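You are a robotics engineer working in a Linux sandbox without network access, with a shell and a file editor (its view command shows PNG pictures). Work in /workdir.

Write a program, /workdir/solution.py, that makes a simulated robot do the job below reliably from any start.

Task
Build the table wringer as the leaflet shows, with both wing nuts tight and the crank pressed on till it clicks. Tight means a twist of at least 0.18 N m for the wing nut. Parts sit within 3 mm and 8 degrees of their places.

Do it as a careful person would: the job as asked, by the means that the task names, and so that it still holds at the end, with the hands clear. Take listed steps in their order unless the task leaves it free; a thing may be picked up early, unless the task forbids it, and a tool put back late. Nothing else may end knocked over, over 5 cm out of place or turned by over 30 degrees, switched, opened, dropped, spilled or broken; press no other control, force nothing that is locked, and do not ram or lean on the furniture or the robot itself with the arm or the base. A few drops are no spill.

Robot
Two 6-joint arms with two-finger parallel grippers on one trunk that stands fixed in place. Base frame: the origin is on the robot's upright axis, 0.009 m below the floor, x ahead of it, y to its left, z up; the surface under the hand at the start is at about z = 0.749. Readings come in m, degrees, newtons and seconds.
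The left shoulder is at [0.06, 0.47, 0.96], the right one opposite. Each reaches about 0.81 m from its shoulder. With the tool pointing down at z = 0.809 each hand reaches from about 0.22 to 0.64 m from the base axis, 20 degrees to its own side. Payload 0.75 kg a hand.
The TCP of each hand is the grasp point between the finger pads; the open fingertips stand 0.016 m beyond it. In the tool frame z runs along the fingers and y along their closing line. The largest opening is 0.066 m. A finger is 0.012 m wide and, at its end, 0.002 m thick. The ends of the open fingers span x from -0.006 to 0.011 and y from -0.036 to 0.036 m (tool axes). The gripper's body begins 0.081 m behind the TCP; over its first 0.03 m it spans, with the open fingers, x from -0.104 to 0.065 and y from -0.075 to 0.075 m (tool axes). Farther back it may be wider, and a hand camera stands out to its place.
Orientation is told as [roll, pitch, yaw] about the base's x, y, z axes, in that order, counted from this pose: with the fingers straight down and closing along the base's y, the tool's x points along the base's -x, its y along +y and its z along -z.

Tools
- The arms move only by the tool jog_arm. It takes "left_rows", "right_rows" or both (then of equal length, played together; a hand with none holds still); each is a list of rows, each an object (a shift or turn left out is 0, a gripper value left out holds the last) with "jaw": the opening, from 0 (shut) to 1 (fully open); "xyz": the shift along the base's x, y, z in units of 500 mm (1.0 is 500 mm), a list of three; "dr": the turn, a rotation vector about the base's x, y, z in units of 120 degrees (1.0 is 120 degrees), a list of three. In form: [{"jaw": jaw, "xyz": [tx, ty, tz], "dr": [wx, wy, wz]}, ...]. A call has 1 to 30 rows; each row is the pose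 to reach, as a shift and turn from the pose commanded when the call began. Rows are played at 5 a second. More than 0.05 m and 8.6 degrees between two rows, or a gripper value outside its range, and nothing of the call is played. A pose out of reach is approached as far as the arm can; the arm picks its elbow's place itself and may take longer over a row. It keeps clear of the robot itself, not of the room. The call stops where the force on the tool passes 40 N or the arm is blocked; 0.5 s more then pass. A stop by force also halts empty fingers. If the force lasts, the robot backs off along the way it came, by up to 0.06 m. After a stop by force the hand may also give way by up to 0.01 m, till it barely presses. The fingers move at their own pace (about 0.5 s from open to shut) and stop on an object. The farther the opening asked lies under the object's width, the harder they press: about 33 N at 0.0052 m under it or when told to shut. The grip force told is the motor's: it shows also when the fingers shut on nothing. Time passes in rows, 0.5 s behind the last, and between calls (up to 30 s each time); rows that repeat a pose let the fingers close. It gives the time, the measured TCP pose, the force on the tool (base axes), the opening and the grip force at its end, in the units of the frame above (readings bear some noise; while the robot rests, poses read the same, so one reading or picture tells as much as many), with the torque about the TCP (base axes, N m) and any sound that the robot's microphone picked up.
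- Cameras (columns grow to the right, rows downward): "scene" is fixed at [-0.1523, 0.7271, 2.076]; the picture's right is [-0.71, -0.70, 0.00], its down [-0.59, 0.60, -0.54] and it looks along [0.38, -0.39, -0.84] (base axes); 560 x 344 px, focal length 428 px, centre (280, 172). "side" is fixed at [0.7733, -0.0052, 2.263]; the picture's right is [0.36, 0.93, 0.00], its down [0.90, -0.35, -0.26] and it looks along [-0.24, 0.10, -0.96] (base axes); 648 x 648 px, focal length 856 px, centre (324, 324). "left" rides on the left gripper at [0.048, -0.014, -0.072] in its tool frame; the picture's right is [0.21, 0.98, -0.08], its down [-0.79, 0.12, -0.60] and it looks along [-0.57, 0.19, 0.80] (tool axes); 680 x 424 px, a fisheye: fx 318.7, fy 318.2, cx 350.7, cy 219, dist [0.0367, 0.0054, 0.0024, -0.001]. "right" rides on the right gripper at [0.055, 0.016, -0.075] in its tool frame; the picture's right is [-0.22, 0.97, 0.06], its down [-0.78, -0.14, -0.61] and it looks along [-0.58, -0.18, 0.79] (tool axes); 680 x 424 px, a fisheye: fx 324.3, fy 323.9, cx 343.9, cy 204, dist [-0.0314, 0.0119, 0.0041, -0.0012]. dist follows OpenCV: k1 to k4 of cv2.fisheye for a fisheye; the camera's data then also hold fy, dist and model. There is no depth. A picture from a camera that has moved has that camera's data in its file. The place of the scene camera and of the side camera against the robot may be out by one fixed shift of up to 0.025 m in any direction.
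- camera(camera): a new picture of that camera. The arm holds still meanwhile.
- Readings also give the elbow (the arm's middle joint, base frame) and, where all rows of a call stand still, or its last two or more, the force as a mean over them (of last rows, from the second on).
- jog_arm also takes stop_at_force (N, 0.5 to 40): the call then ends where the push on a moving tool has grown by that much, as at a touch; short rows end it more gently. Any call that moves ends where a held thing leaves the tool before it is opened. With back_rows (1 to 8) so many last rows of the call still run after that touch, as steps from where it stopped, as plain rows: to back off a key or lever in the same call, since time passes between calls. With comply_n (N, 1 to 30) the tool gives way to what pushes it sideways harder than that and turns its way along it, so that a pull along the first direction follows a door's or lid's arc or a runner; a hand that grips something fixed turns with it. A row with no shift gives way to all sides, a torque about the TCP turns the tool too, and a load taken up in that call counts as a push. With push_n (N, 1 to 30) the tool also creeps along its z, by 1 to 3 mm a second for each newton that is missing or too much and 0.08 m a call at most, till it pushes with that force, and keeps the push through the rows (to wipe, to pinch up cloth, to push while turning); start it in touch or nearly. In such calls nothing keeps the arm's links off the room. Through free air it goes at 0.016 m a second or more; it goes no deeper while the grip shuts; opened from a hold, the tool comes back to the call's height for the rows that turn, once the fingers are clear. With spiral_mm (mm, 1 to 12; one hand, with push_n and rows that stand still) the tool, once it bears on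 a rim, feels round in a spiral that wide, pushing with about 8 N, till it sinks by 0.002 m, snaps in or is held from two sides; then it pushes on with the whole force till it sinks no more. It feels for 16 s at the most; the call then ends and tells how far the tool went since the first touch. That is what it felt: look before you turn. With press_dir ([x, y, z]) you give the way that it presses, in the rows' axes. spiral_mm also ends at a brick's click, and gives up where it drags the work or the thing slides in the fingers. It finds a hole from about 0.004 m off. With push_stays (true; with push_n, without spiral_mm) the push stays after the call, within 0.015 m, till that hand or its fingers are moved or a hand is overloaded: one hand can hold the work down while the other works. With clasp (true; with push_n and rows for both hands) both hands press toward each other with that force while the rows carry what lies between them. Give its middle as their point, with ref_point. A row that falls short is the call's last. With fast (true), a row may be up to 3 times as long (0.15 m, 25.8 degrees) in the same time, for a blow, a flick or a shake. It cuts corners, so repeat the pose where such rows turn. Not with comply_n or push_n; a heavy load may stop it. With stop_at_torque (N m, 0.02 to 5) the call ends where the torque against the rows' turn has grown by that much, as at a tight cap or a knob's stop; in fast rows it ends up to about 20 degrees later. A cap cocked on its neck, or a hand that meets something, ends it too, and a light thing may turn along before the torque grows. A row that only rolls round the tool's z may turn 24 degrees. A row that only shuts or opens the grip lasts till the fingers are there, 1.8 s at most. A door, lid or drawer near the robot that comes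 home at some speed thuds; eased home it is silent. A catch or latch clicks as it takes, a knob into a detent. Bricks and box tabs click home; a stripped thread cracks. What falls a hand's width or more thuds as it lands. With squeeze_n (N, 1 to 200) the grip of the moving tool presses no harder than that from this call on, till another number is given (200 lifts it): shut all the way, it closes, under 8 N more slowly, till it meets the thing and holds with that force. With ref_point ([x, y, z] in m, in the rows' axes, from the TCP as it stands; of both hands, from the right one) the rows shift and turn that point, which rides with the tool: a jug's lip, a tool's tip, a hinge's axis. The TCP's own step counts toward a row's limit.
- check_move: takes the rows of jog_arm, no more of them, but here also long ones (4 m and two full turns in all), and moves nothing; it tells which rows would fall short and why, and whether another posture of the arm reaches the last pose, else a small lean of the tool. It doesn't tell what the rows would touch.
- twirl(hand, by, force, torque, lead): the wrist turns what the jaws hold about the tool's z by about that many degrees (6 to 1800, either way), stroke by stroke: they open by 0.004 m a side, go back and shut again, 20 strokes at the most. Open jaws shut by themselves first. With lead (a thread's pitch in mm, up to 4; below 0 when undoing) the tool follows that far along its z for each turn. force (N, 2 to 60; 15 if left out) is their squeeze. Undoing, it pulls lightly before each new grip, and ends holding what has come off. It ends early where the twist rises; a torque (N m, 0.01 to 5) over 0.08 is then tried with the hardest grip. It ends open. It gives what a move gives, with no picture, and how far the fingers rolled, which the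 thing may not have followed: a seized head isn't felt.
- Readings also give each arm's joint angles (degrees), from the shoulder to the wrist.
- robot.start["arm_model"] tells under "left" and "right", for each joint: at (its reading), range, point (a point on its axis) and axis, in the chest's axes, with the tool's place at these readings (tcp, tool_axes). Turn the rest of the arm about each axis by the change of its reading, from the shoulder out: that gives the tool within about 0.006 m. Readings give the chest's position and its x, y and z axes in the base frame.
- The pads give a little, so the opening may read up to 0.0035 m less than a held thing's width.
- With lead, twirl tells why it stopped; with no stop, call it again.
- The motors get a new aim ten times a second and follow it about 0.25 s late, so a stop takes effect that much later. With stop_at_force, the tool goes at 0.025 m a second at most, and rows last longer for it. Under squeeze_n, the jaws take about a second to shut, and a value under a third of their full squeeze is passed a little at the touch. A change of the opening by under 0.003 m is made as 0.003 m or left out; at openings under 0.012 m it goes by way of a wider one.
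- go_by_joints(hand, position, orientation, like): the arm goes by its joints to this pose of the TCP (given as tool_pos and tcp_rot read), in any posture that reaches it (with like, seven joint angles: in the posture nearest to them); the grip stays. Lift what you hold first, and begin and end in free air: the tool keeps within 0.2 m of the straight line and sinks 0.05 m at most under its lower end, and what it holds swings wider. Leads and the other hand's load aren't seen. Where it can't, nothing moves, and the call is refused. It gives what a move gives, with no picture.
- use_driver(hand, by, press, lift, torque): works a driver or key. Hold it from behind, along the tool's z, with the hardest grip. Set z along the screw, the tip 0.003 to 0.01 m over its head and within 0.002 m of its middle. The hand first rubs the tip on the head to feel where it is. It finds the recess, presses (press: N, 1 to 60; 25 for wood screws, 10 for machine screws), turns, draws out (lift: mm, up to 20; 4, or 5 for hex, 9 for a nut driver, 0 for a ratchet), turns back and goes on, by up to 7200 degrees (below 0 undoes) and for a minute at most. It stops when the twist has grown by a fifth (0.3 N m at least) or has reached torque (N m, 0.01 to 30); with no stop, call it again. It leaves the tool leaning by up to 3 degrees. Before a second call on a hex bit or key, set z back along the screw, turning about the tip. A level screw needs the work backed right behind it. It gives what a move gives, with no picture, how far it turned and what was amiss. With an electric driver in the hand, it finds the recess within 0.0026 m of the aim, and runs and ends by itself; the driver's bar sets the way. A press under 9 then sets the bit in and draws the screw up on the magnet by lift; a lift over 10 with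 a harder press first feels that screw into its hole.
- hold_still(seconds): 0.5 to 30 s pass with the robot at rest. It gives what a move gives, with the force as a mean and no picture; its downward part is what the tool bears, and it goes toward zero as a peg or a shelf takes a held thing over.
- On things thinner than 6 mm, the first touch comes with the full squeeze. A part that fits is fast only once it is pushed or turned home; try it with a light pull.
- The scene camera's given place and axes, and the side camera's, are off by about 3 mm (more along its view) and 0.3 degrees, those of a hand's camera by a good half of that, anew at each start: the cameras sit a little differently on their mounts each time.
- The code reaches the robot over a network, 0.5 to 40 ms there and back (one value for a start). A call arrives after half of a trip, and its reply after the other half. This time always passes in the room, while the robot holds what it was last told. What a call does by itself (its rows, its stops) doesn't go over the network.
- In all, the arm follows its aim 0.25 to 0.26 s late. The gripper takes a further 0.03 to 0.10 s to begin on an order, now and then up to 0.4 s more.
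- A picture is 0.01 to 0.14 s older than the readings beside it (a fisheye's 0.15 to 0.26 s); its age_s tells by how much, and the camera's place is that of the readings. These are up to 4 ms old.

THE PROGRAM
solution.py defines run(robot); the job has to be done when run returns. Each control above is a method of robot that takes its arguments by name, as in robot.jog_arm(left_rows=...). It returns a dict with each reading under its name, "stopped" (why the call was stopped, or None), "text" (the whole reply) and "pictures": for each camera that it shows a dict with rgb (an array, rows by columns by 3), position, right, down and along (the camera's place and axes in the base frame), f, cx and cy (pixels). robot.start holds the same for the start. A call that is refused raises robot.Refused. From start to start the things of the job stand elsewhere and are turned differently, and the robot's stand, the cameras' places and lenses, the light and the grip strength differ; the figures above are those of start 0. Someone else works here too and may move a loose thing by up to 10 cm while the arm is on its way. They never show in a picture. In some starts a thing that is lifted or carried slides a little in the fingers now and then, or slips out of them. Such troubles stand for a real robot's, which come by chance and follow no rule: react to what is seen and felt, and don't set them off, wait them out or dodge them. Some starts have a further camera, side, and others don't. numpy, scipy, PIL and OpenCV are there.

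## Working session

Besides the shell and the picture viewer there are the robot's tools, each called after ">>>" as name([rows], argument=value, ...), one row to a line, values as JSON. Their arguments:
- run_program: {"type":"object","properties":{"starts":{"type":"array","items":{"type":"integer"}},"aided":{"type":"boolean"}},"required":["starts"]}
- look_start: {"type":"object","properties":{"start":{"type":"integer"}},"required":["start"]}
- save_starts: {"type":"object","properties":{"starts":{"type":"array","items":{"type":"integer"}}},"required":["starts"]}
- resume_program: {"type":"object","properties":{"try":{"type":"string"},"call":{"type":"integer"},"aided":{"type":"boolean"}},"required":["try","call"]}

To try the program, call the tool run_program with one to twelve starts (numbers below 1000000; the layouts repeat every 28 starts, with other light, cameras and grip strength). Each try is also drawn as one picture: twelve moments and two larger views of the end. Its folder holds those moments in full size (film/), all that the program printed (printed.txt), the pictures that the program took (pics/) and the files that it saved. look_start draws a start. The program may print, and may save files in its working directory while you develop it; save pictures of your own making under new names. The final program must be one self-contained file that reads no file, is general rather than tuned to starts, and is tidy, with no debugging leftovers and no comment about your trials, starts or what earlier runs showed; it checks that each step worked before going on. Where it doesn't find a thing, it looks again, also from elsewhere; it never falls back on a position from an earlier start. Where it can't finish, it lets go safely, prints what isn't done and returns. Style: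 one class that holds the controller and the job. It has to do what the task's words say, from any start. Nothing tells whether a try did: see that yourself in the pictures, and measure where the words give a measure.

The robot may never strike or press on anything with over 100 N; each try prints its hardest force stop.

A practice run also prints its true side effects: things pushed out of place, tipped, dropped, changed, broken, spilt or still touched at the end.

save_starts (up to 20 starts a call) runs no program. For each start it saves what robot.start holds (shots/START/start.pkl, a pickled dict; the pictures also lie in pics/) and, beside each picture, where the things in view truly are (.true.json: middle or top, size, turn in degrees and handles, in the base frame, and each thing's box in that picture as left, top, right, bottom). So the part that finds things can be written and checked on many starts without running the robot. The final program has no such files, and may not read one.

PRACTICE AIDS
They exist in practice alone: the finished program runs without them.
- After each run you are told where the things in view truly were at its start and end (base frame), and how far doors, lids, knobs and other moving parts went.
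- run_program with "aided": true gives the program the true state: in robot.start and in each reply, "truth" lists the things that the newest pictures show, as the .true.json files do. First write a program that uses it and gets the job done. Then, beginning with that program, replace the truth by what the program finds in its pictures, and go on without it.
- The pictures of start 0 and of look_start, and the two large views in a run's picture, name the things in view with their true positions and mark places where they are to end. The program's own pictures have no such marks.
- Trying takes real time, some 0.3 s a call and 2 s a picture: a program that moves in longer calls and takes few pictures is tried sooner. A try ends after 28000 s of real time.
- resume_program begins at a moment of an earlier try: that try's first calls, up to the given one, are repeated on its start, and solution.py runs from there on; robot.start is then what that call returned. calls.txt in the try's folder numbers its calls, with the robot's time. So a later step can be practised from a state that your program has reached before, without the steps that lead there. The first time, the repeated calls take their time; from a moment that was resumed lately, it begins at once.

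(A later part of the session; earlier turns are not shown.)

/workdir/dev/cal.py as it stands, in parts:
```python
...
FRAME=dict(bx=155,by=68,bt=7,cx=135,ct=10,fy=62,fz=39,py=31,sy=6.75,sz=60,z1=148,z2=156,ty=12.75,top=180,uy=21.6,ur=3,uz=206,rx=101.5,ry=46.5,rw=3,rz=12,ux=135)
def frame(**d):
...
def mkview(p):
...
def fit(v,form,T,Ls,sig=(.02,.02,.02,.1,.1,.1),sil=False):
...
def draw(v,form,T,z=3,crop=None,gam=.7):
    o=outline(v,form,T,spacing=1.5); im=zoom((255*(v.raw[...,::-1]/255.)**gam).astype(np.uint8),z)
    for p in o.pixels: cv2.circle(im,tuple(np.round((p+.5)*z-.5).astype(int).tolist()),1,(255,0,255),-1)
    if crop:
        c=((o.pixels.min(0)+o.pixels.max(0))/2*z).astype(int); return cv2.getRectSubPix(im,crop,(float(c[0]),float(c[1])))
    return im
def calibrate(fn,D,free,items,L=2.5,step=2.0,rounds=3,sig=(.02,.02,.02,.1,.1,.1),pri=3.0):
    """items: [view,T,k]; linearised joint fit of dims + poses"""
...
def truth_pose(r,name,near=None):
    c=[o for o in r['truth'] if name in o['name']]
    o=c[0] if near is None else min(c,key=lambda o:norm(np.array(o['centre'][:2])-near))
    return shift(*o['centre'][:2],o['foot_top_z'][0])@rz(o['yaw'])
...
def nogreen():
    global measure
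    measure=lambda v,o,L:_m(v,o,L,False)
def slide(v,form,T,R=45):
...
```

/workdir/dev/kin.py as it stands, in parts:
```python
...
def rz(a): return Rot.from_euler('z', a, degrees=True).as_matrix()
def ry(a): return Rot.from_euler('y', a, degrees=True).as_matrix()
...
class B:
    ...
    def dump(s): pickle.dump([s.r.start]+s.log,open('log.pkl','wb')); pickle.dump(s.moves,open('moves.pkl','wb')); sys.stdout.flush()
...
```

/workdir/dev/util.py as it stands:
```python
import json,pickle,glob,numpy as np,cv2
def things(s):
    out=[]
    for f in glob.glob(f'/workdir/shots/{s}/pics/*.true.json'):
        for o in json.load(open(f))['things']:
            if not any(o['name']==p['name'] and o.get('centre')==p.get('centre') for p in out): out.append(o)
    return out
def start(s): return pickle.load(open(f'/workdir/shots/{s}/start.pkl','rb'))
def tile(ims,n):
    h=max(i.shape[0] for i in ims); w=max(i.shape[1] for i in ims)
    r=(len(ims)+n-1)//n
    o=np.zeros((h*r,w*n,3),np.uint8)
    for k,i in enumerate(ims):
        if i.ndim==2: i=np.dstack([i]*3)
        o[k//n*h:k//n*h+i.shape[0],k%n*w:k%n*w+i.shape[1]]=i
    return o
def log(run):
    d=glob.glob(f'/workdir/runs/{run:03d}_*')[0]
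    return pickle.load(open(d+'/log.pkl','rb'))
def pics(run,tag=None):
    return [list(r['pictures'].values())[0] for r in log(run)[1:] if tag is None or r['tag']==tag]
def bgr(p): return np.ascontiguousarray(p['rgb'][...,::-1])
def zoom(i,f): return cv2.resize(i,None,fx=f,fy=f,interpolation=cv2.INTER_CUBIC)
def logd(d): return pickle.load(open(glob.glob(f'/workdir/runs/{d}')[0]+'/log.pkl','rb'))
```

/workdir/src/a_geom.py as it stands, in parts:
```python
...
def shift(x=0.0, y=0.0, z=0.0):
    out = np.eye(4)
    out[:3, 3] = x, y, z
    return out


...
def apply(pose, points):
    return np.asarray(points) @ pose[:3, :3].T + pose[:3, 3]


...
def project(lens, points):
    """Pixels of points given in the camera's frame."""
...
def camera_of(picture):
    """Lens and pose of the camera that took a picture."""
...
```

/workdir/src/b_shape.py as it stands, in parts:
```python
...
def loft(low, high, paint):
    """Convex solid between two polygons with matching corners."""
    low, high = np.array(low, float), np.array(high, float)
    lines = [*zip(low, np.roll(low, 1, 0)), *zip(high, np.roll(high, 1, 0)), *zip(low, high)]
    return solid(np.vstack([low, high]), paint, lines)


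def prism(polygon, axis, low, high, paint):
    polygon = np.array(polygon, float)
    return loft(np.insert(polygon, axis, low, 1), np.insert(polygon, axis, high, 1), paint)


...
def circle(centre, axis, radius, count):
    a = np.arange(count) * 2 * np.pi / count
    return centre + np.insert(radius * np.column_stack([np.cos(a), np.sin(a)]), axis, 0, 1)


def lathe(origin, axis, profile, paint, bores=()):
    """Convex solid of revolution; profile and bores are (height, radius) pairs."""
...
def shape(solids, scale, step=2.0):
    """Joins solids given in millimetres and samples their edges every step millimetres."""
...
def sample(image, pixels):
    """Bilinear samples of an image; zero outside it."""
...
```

View /workdir/dev/a.png

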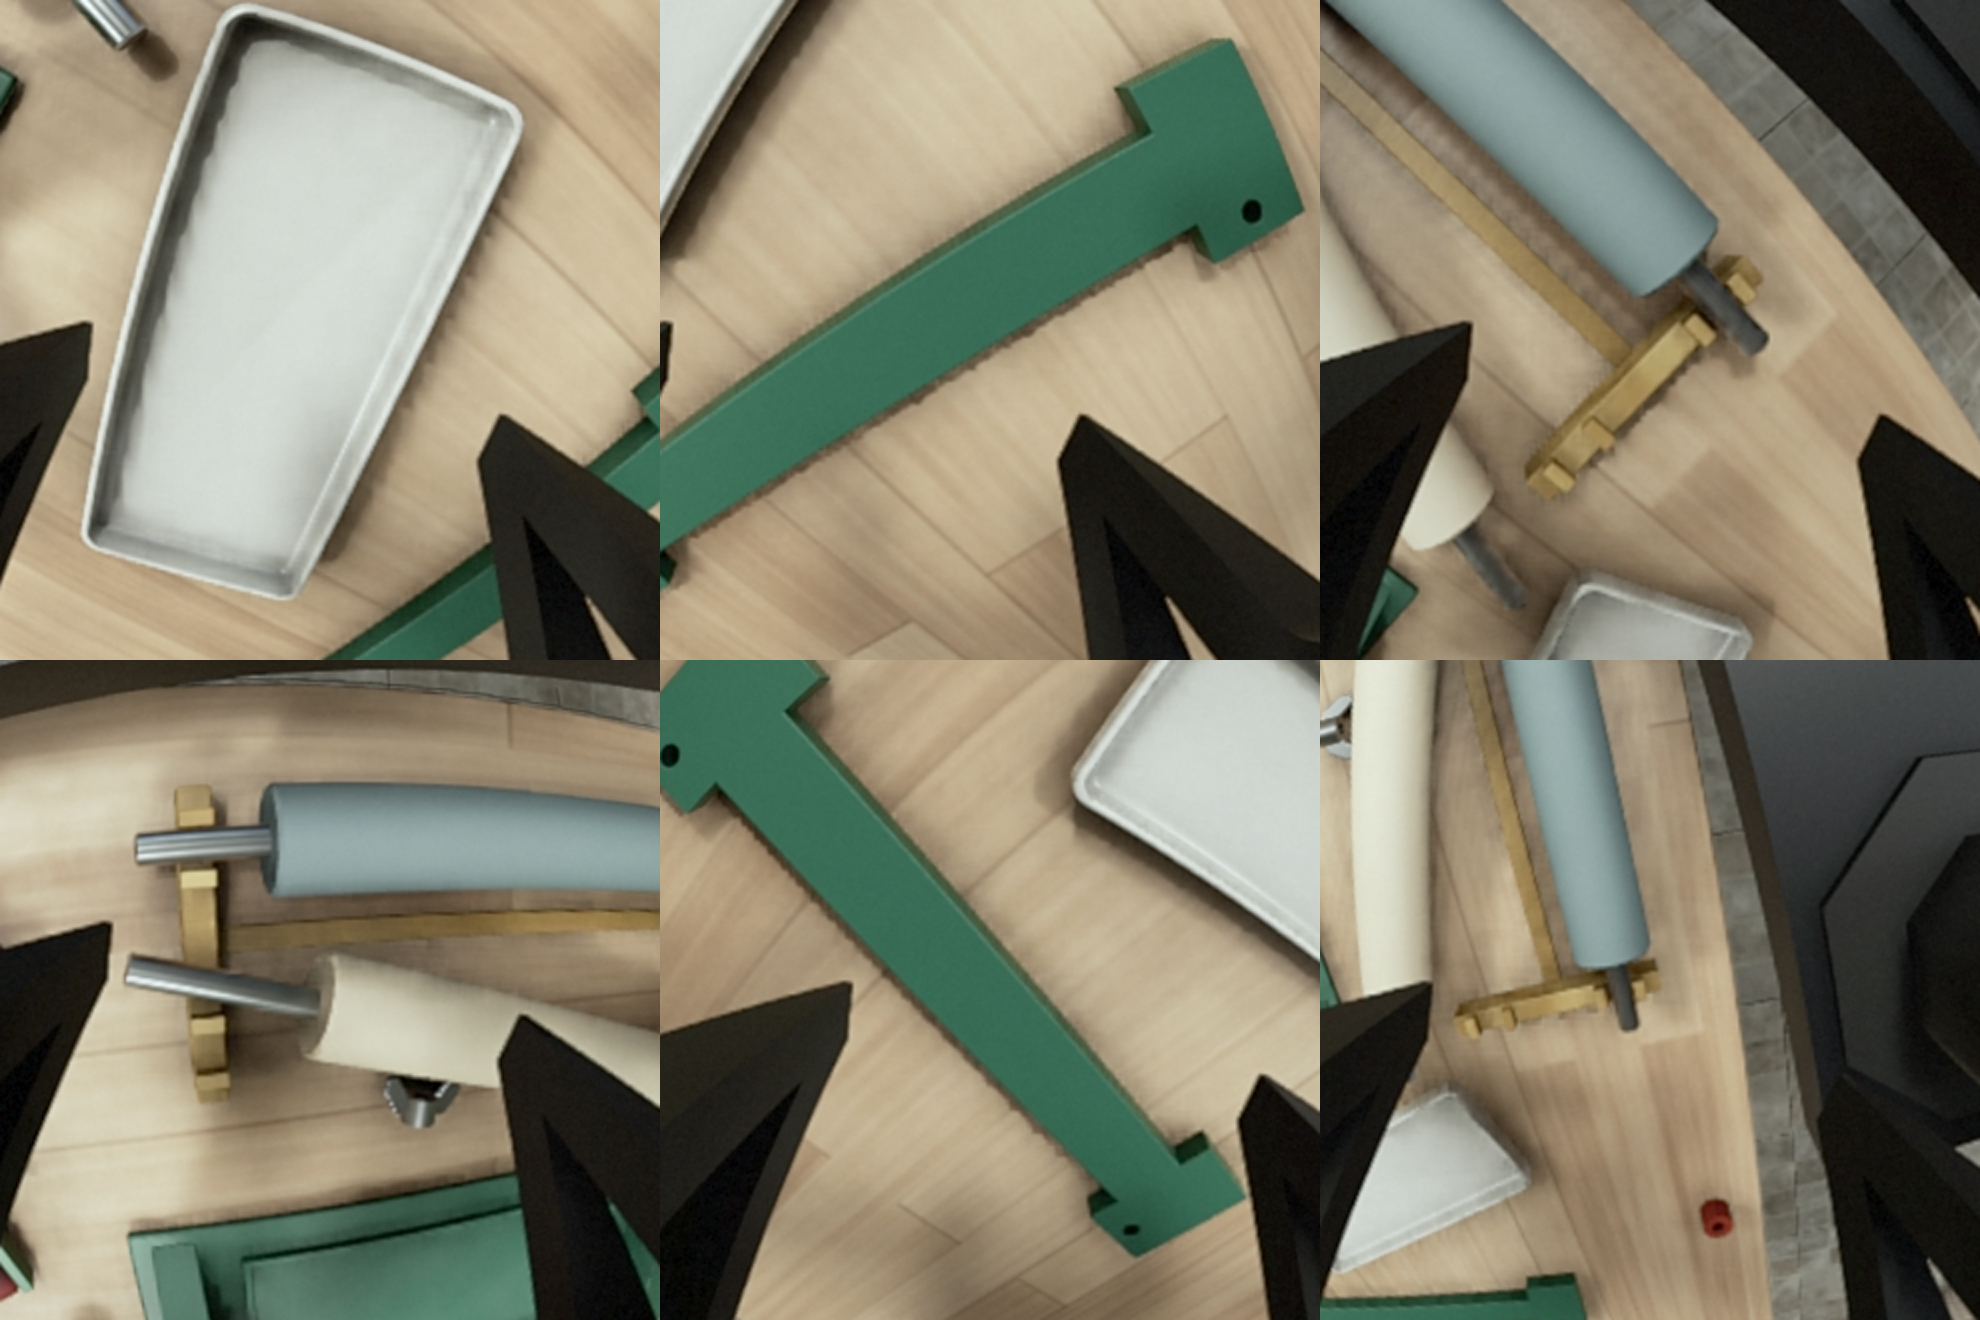

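```bash
cd /workdir/dev
python - <<'E'
from cal import *
L=logd('009_start18')
DOWN=np.diag([-1.,1,-1,1])
def tool(r,h): 
    T=shift(*r[h+'_tool_pos']); T[:3,:3]=Rotation.from_euler('xyz',r[h+'_tcp_rot'],degrees=True).as_matrix(); return T@DOWN
out=[]
R=logd('008_start3')
for r,h in ((L[1],'left'),(L[3],'left'),(R[12],'right'),(L[5],'left')):
    p=r['pictures'][h]; lens,C=camera_of(p); M=inv(C)@tool(r,h); w=r[h+'_width']; print(w,inv(M)[:3,3]*1e3)
    im=zoom((255*(bgr(p)/255.)**.45).astype(np.uint8),1.45)
    for s in (1,-1):
        for z in (16,0,-20,-40,-60):
            for x in (-20,-10,0,10,20):
                q=project(lens,apply(M,[x*MM,s*w/2,z*MM])); cv2.circle(im,tuple(np.round((q+.5)*1.45).astype(int).tolist()),2,(0,0,255) if x==0 else (0,255,255) if x>0 else (255,255,0),-1)
    out.append(im)
cv2.imwrite('a.png',tile(out,2))
E
```

```text
0.066 [ 52.63 -11.58 -74.27]
0.033 [ 52.73 -11.59 -74.27]
0.066 [ 47.85  11.4  -74.97]
0.0 [ 52.71 -11.5  -74.16]
```

View /workdir/dev/a.png

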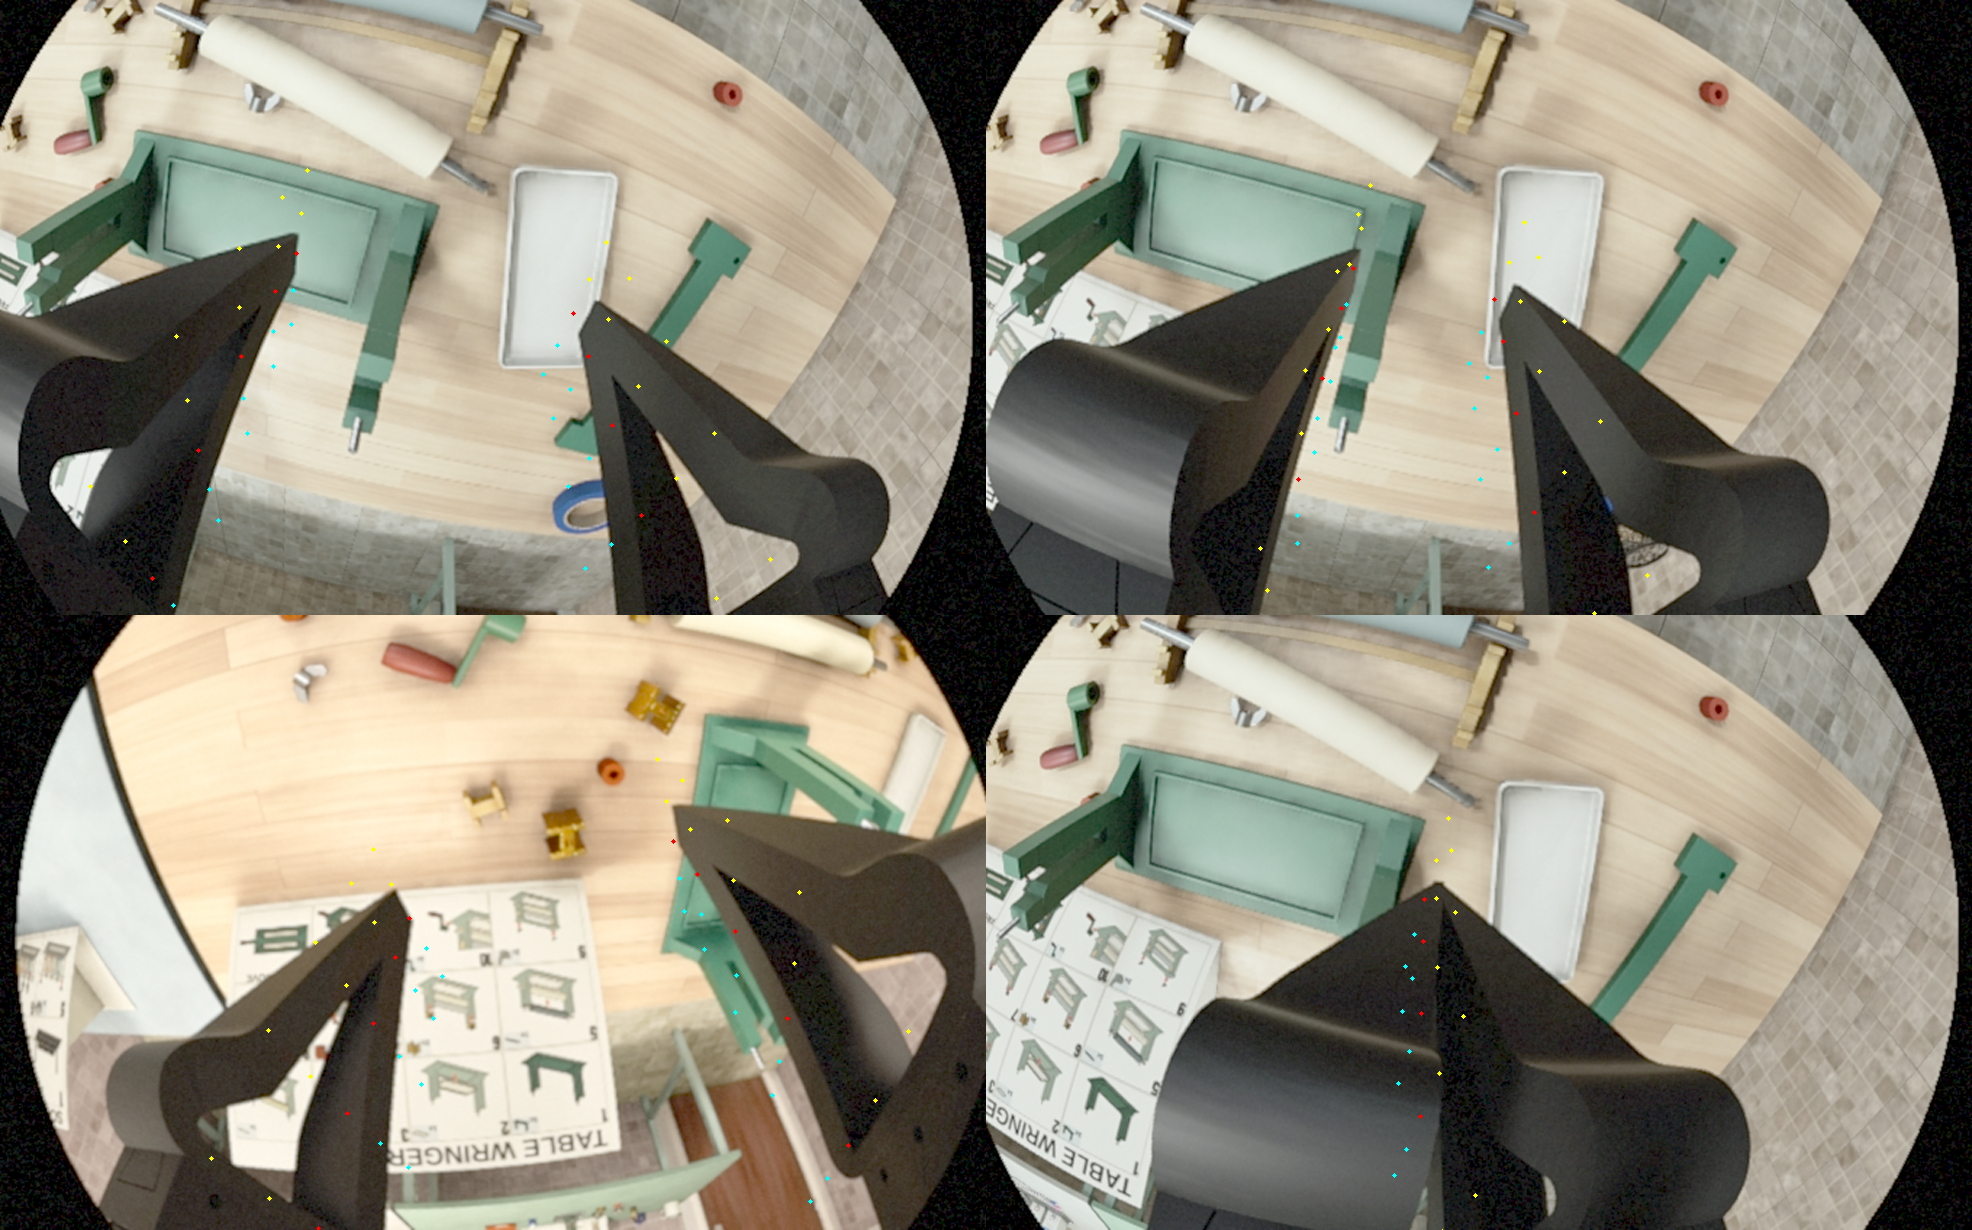

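```bash
cd /workdir/dev; cat >> cal.py <<'E'
DOWN=np.diag([-1.,1,-1,1])
def tool(r,h): 
    T=shift(*r[h+'_tool_pos']); T[:3,:3]=Rotation.from_euler('xyz',r[h+'_tcp_rot'],degrees=True).as_matrix(); return T@DOWN
E
cat > c5.py <<'E'
import cal
from cal import *
nogreen()
FING=dict(tz=16,xa=-1,xb=6,t0=2,bz=-45,xc=-14,xd=22,t1=20,kx=20,kz=-42,kr=11,kt=20,y0=0,y1=0,tz2=16)
def fing(**d):
    d=Record(**d)
    def f(w):
        S=[]
        for s in (1,-1):
            y=lambda t:s*(w/2+t)
            S.append(loft([(d.xa,y(d.y0),d.tz2),(d.xb,y(d.y0),d.tz),(d.xb,y(d.t0),d.tz),(d.xa,y(d.t0),d.tz2)],[(d.xc,y(d.y1),d.bz),(d.xd,y(d.y1),d.bz),(d.xd,y(d.t1),d.bz),(d.xc,y(d.t1),d.bz)],'black'))
            S.append(lathe((d.kx,0,d.kz),1,[(y(d.y1),d.kr),(y(d.kt),d.kr)],'black'))
        return S
    return f
_s=shape; cal.shape=lambda f,w,step=2:_s(f(w),1,step)
_m=cal.measure
def meas(v,o,L):
    q,w=_m(v,o,L)
    a=sample(v.image,q-2.5*o.normals).mean(1); b=sample(v.image,q+2.5*o.normals).mean(1)
    ins=np.where(o.paints[0]>0,a,b); out=np.where(o.paints[0]>0,b,a)
    return q,w*(o.paints[0]!=o.paints[1])*(ins<.3*out)
cal.measure=meas
L=logd('009_start18'); items=[]
for r,h in [(L[i],'left') for i in range(1,6)]+[(start(s),h) for s in range(24) for h in ('left','right')]:
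    v=mkview(r['pictures'][h]); v.clear[:]=0; cv2.circle(v.clear,(int(v.lens.cx),int(v.lens.cy)),310,1,-1); v.clear[:3]=v.clear[-3:]=0
    items.append([v,inv(v.pose)@tool(r,h),round(r[h+'_width']*1e3,0)])
T0=[i[1].copy() for i in items]
free='tz tz2 xa xb t0 xc xd t1 kx kz kr kt y1'.split()
for Lr in (20,12,8,5,3,3,3):
    for it,T in zip(items,T0): it[1]=T.copy(); it[1]=fit(it[0],cal.shape(fing(**FING),it[2]),T,[20,12,6][:1+(Lr<12)+(Lr<6)],(.002,.002,.002,.003,.003,.003))[0]
    calibrate(fing,FING,free,items,L=Lr,rounds=1,sig=(.001,.001,.001,.002,.002,.002))
    d=np.array([gap(inv(it[1]),inv(T)) for it,T in zip(items,T0)])*[1e3,1e3,1e3,57.3,57.3,57.3]; m=d[5:].mean(0); print(m,d[5:].std(0))
    for n in 'xa xb xc xd kx'.split(): FING[n]-=m[0]
    for n in 'tz tz2 kz bz'.split(): FING[n]-=m[2]
print(d[:5],FING)
cv2.imwrite('a.png',tile([draw(items[i][0],cal.shape(fing(**FING),items[i][2],1),items[i][1],1.4,gam=.5) for i in (0,3,8,10)],2))
E
python c5.py
```

```text
score 0.14 tz=14.81(1.29) tz2=14.91(1.36) xa=-3.13(0.51) xb=7.08(0.64) t0=1.93(1.12) xc=-18.22(0.92) xd=21.47(0.56) t1=20.60(0.55) kx=19.47(0.68) kz=-41.66(0.68) kr=11.10(0.26) kt=21.06(1.08) y1=2.51(0.44)
[-0.82 -1.05 -0.44  0.   -0.01  0.01] [1.35 1.16 1.05 0.02 0.01 0.01]
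score 0.22 tz=15.86(0.71) tz2=15.45(0.76) xa=-2.38(0.30) xb=7.55(0.39) t0=2.29(0.67) xc=-20.90(0.64) xd=21.94(0.35) t1=21.38(0.41) kx=20.25(0.57) kz=-41.07(0.56) kr=11.09(0.21) kt=21.87(0.98) y1=4.36(0.30)
[-0.03 -1.11  0.19  0.   -0.    0.01] [1.47 1.   1.23 0.03 0.01 0.02]
score 0.27 tz=15.86(0.50) tz2=15.29(0.53) xa=-2.45(0.23) xb=7.39(0.28) t0=2.54(0.47) xc=-22.92(0.52) xd=21.73(0.27) t1=22.01(0.35) kx=20.12(0.45) kz=-41.09(0.44) kr=11.17(0.16) kt=22.77(0.80) y1=5.43(0.24)
[-0.02 -1.14 -0.05 -0.    0.    0.01] [1.58 1.   1.66 0.05 0.01 0.04]
score 0.29 tz=15.67(0.33) tz2=15.36(0.35) xa=-2.40(0.18) xb=7.49(0.21) t0=2.37(0.31) xc=-23.14(0.35) xd=21.55(0.22) t1=22.47(0.29) kx=20.16(0.33) kz=-41.14(0.32) kr=11.14(0.11) kt=23.05(0.57) y1=5.57(0.16)
[-0.02 -1.16 -0.12 -0.    0.    0.01] [1.64 1.04 1.89 0.07 0.02 0.08]
score 0.29 tz=15.47(0.23) tz2=15.28(0.23) xa=-2.38(0.15) xb=7.61(0.17) t0=2.12(0.21) xc=-22.94(0.25) xd=21.32(0.19) t1=23.04(0.25) kx=20.14(0.26) kz=-41.19(0.25) kr=11.13(0.09) kt=23.25(0.43) y1=5.52(0.10)
[-0.   -1.16 -0.13 -0.01 -0.    0.01] [1.66 1.05 1.94 0.08 0.03 0.1 ]
score 0.29 tz=15.31(0.23) tz2=15.16(0.23) xa=-2.38(0.15) xb=7.65(0.17) t0=2.02(0.20) xc=-22.92(0.26) xd=21.02(0.19) t1=23.72(0.24) kx=20.04(0.28) kz=-41.17(0.27) kr=11.16(0.09) kt=23.55(0.47) y1=5.53(0.10)
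[ 0.01 -1.16 -0.24 -0.01 -0.    0.01] [1.66 1.05 1.95 0.08 0.03 0.1 ]
score 0.29 tz=15.38(0.23) tz2=15.24(0.23) xa=-2.39(0.15) xb=7.65(0.17) t0=2.02(0.21) xc=-22.91(0.26) xd=20.84(0.19) t1=24.11(0.25) kx=19.93(0.29) kz=-40.97(0.27) kr=11.17(0.09) kt=23.77(0.51) y1=5.54(0.10)
[ 0.01 -1.16 -0.27 -0.01 -0.01  0.01] [1.66 1.05 1.95 0.08 0.02 0.09]
[[ 0.37 -1.54  3.55 -0.03  0.02  0.  ]
 [ 0.28 -1.51  3.42 -0.04  0.04  0.01]
 [ 0.59 -1.53  2.61 -0.02  0.05  0.03]
 [ 0.69 -1.54  2.21  0.01  0.07  0.01]
 [ 1.53 -1.53  2.24  0.01  0.01  0.01]] {'tz': np.float64(15.645423483566812), 'xa': np.float64(-2.3966069028684407), 'xb': np.float64(7.634344697845598), 't0': 2.0176793271490485, 'bz': np.float64(-43.929361911822234), 'xc': np.float64(-22.92196527476915), 'xd': np.float64(20.82822753455179), 't1': 24.110515195835408, 'kx': np.float64(19.915479621053574), 'kz': np.float64(-40.70402667194617), 'kr': 11.169251368272542, 'kt': 23.76807289339003, 'y0': 0, 'y1': 5.540774008709794, 'tz2': np.float64(15.502851020705341)}
```

View /workdir/dev/a.png

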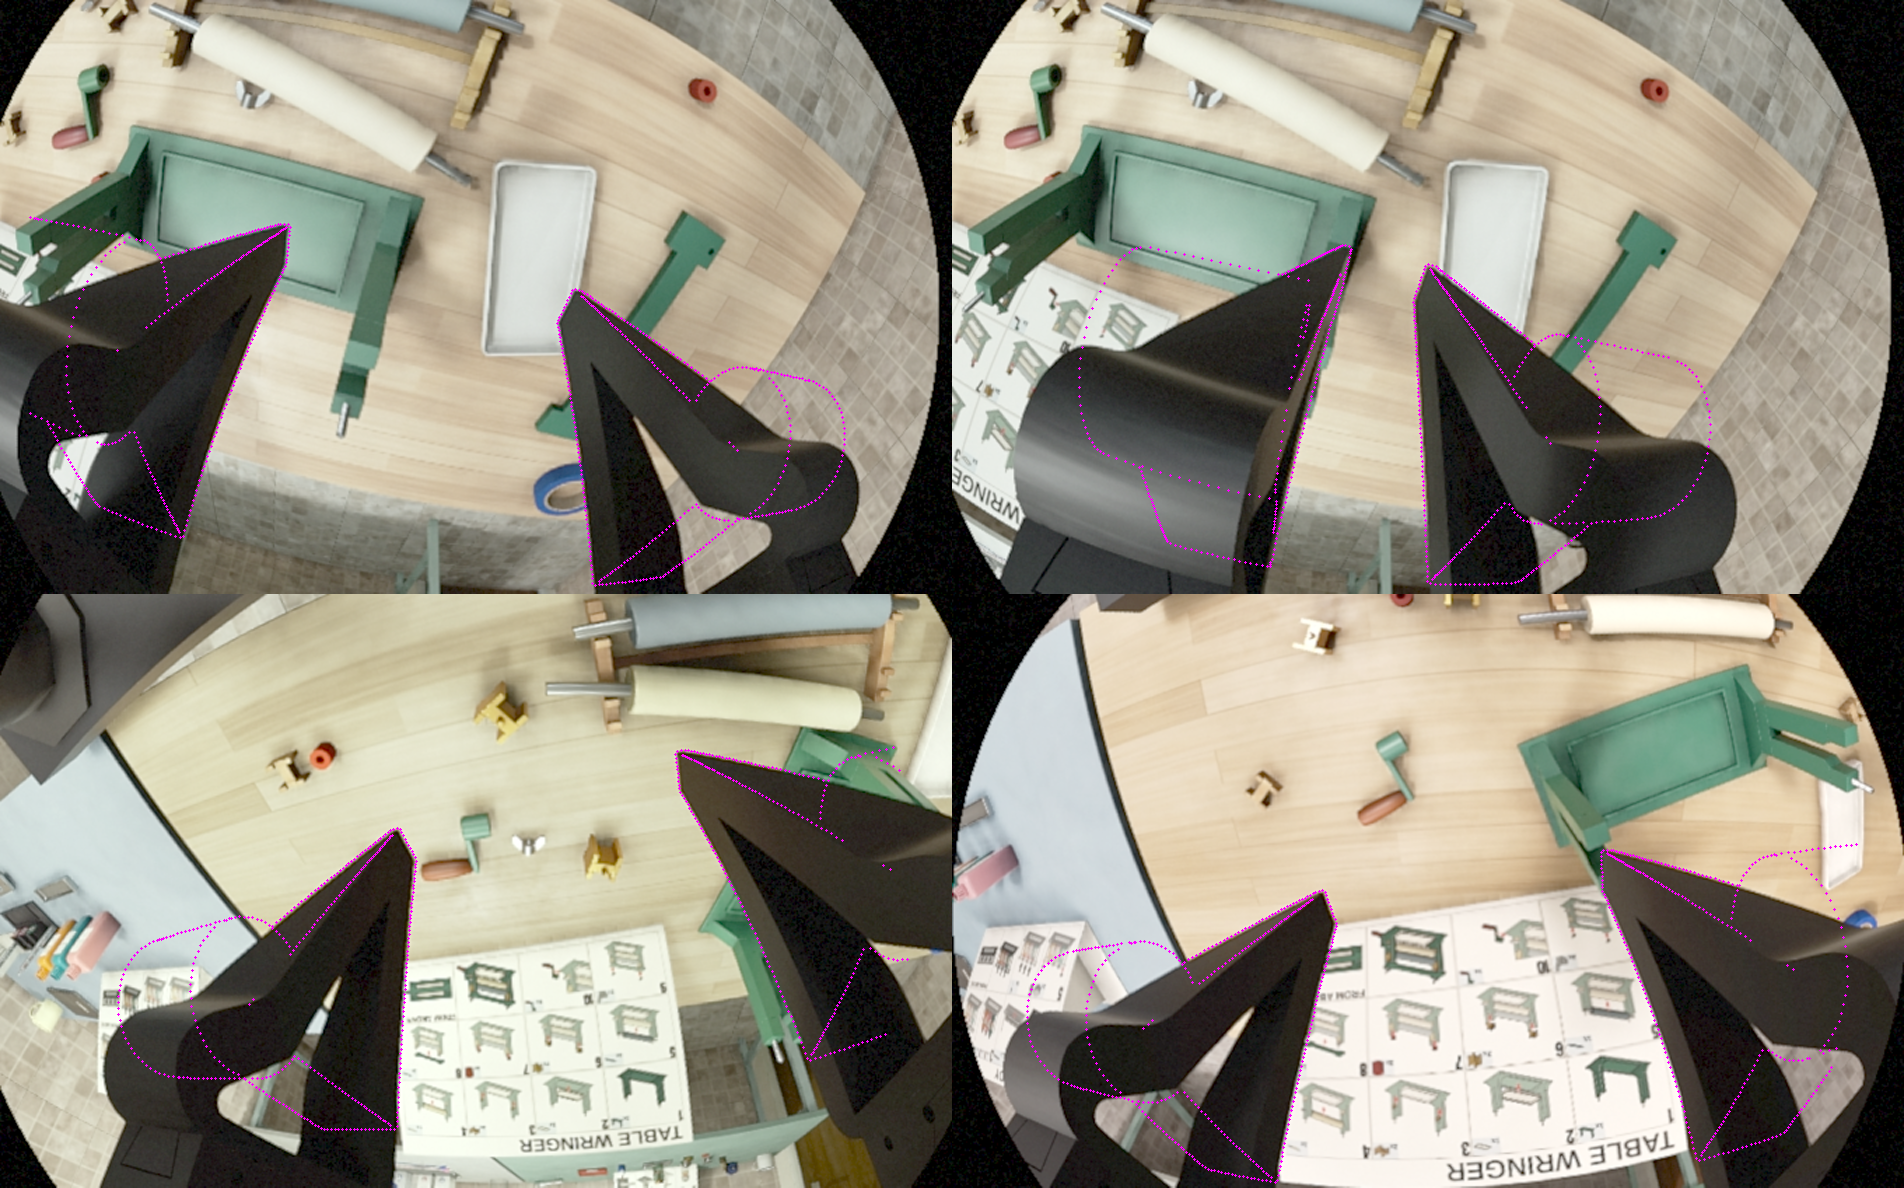

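```bash
cd /workdir/dev; sed -i 's/^FING=.*/FING=dict(tz=15.6,xa=-2.4,xb=7.6,t0=2,bz=-60,xc=-28,xd=24,t1=29,kx=20,kz=-52,kr=11,kt=26,y0=0,y1=7,tz2=15.5)/; s/^print(d\[:5\],FING)/print(d[:5],d[5::2].mean(0),d[6::2].mean(0),{k:round(float(v),1) for k,v in FING.items()})/; s/kt y1.\.split/kt y1 y0'"'"'.split/' c5.py && sed -i 's/1.4,gam=.5) for i in (0,3,8,10)/1,gam=.5) for i in (0,3,4,10)/' c5.py && python c5.py | tail -8; cp a.png b.png
cat >> cal.py <<'E'
PAN=dict(x=100,y=45,c=4,h=18,t=2.5,f=2)
def pan(**d):
    d=Record(**d)
    ring=lambda x,y,c:[(x,y-c),(x-c,y),(c-x,y),(-x,y-c),(-x,c-y),(c-x,-y),(x-c,-y),(x,c-y)]
    o,i=ring(d.x,d.y,d.c),ring(d.x-d.t,d.y-d.t,d.c-d.t*.6)
    return [prism(i,2,0,d.f,'white')]+[prism([o[n-1],o[n],i[n],i[n-1]],2,0,d.h,'white') for n in range(8)]
BAR=dict(x=155,hx=115,hy=31,hy2=31,ny=14,ny2=14,h=14,ux=135,uy=21.5,ur=4)
def bar(**d):
    d=Record(**d); S=[box(-d.hx,d.hx,-d.ny2,d.ny,0,d.h,'green')]
    for e in (1,-1): S+=[box(e*d.hx,e*d.x,-d.hy2,d.hy,0,d.h,'green'),lathe((e*d.ux,d.uy,0),2,[(d.h-1,d.ur),(d.h+.05,d.ur)],'black')]
    return S
ROLL=dict(r=20,l=115,s=5,a=156,b=156)
def roller(**d):
    d=Record(**d); return [lathe((0,0,0),0,[(-d.l,d.r),(d.l,d.r)],'grey'),lathe((0,0,0),0,[(-d.a,d.s),(-d.l,d.s)],'steel'),lathe((0,0,0),0,[(d.l,d.s),(d.b,d.s)],'steel')]
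REST=dict(x0=129,x1=141,y=57.5,h=20,l0=19,l1=25,l2=47,l3=53,lh=28,sw=5,sh=4)
def rest(**d):
    d=Record(**d); S=[box(-d.x0,d.x0,-d.sw,d.sw,0,d.sh,'wood')]
    for e in (1,-1):
        S.append(box(e*d.x0,e*d.x1,-d.y,d.y,0,d.h,'wood'))
        for s in (1,-1): S+=[box(e*d.x0,e*d.x1,s*d.l0,s*d.l1,d.h,d.lh,'wood'),box(e*d.x0,e*d.x1,s*d.l2,s*d.l3,d.h,d.lh,'wood')]
    return S
SHO={'left':[.06,.47,.96],'right':[.06,-.47,.96]}
def fk(h,q): return shift(*SHO[h])@rz(q[0])@ry(q[1]+11.23)@shift(z=.3059)@ry(q[2]-11.23)@shift(z=.3)@rz(q[3])@ry(q[4])@rz(q[5])@shift(z=.1997)
def joints(r,h):
    q=np.delete(r[h+'_joint angles'],2); return q*[-1,1,1,-1,1,-1] if h=='left' else q
def campose(r,h,v,off): q=joints(r,h); return fk(h,q+off)@inv(fk(h,q))@v.pose
E
cat > c6.py <<'E'
import cal
from cal import *
L=logd('009_start18'); k=1.075; F=truth_pose(L[0],'frame'); ff=shape(frame(**FRAME),k,4)
V={i:mkview(L[i]['pictures']['left']) for i in range(1,len(L))}
obs=[]
for i in (1,2,6,24,25,26,27,29,30,31,32,33,34,35,36,42):
    v=V[i]; T=slide(v,ff,inv(v.pose)@F); T,sc=fit(v,ff,T,[20,12,6,3,3]); 
    if sc>.35: obs.append((i,F@inv(T)))
def res(x): return np.concatenate([gap(campose(L[i],'left',V[i],x[:6]),F@rz(x[6])@inv(F)@C)*[1e3,1e3,1e3,300,300,300] for i,C in obs]+[x*.2])
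x=least_squares(res,np.zeros(7),loss='cauchy',f_scale=2).x; print(len(obs),x,np.median(np.abs(res(x))))
pickle.dump(x[:6],open('off18.pkl','wb'))
nogreen(); out=[]
for name,fn,D,tag,free,fix in (('drip',pan,PAN,'pan','y c h t',np.eye(4)),('top bar',bar,BAR,'bar','hx hy hy2 ny ny2 h ux uy ur',np.eye(4)),('rest',rest,REST,'rest','x0 y h l0 l1 l2 l3 sw sh',np.eye(4)),('grey',roller,ROLL,'rest','r l s b',None)):
    P=truth_pose(L[0],name) if fix is not None else truth_pose(L[0],'rest')@shift(0,-.037*k,.0255*k)
    form=shape(fn(**D),k); items=[]
    for i in V:
        if L[i]['tag']!=tag: continue
        v=V[i]; T=inv(campose(L[i],'left',v,x[:6]))@P
        T,sc=fit(v,form,T,[6,4],(.003,.003,.001,.005,.005,.02)); items.append([v,T,k])
    for Lr in (6,4,2.5): calibrate(fn,D,free.split(),items,L=Lr,rounds=2,sig=(.003,.003,.001,.002,.002,.02))
    out+=[draw(it[0],shape(fn(**D),k,1),it[1],2,(660,460)) for it in (items[2],items[5 if tag!='rest' else 9],items[-1 if tag!='rest' else 16])]
cv2.imwrite('a.png',tile(out[:2]+out[3:5]+out[7:9]+out[9:],3))
E
python c6.py
```

```text
[ 0.   -1.17 -0.04 -0.01 -0.01  0.  ] [1.67 1.05 1.97 0.08 0.05 0.1 ]
score 0.44 tz=15.96(0.37) tz2=15.84(0.37) xa=-2.57(0.24) xb=7.55(0.22) t0=2.03(0.22) xc=-29.76(0.34) xd=22.97(0.22) t1=35.35(0.45) kx=12.42(0.47) kz=-50.96(0.37) kr=13.60(0.41) kt=29.02(0.59) y1=7.59(0.15) y0=0.08(0.11)
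[-0.01 -1.17 -0.02 -0.01 -0.    0.  ] [1.68 1.06 1.97 0.08 0.05 0.09]
[[ 0.44 -1.55  3.92 -0.12 -0.    0.1 ]
 [ 0.43 -1.6   3.76 -0.13 -0.01  0.08]
 [ 0.58 -1.65  3.62 -0.12 -0.    0.06]
 [ 1.22 -1.81  2.09 -0.06  0.01  0.01]
 [ 2.61 -2.39  1.37 -0.01 -0.02 -0.  ]] [ 0.46 -1.42 -0.28 -0.    0.   -0.02] [-0.48 -0.93  0.24 -0.01 -0.01  0.03] {'tz': 16.0, 'xa': -2.6, 'xb': 7.6, 't0': 2.0, 'bz': -60.9, 'xc': -29.7, 'xd': 23.0, 't1': 35.3, 'kx': 12.4, 'kz': -50.9, 'kr': 13.6, 'kt': 29.0, 'y0': 0.1, 'y1': 7.6, 'tz2': 15.9}
16 [ 1.48  0.74 -0.26 -1.91  2.13 -0.85  0.98] 1.0693941033853571
score 0.44 y=44.99(0.14) c=3.39(0.57) h=15.78(0.47) t=1.51(0.18)
score 0.53 y=45.09(0.10) c=2.88(0.44) h=16.23(0.40) t=1.03(0.17)
score 0.54 y=45.17(0.07) c=2.65(0.31) h=16.58(0.29) t=0.45(0.11)
score 0.54 hx=115.11(0.45) hy=32.12(0.88) hy2=29.80(0.85) ny=16.65(0.83) ny2=15.09(0.81) h=12.75(0.49) ux=135.56(0.78) uy=22.42(1.09) ur=3.98(0.56)
score 0.58 hx=114.90(0.31) hy=32.05(0.84) hy2=29.78(0.82) ny=16.49(0.81) ny2=15.12(0.80) h=13.29(0.35) ux=134.82(0.53) uy=22.42(0.94) ur=4.23(0.37)
score 0.59 hx=114.88(0.21) hy=31.72(0.82) hy2=29.77(0.81) ny=16.30(0.80) ny2=15.06(0.80) h=13.42(0.24) ux=134.78(0.32) uy=22.26(0.85) ur=4.28(0.22)
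score 0.44 x0=129.88(0.16) y=58.15(0.29) h=19.66(0.34) l0=21.12(0.36) l1=23.66(0.33) l2=46.10(0.31) l3=50.36(0.39) sw=4.36(0.11) sh=2.08(0.78)
score 0.51 x0=129.93(0.12) y=58.24(0.20) h=19.67(0.25) l0=21.69(0.44) l1=22.43(0.48) l2=45.70(0.22) l3=49.36(0.23) sw=4.23(0.08) sh=2.81(0.58)
score 0.51 x0=129.84(0.08) y=58.32(0.14) h=19.66(0.18) l0=21.58(0.29) l1=22.31(0.32) l2=45.59(0.16) l3=49.14(0.16) sw=4.17(0.05) sh=2.89(0.40)
score 0.57 r=19.81(0.08) l=113.51(0.31) s=4.70(0.15) b=157.48(0.74)
score 0.60 r=19.77(0.05) l=113.26(0.23) s=4.71(0.11) b=157.77(0.52)
score 0.61 r=19.75(0.04) l=113.25(0.18) s=4.74(0.08) b=157.95(0.36)
```

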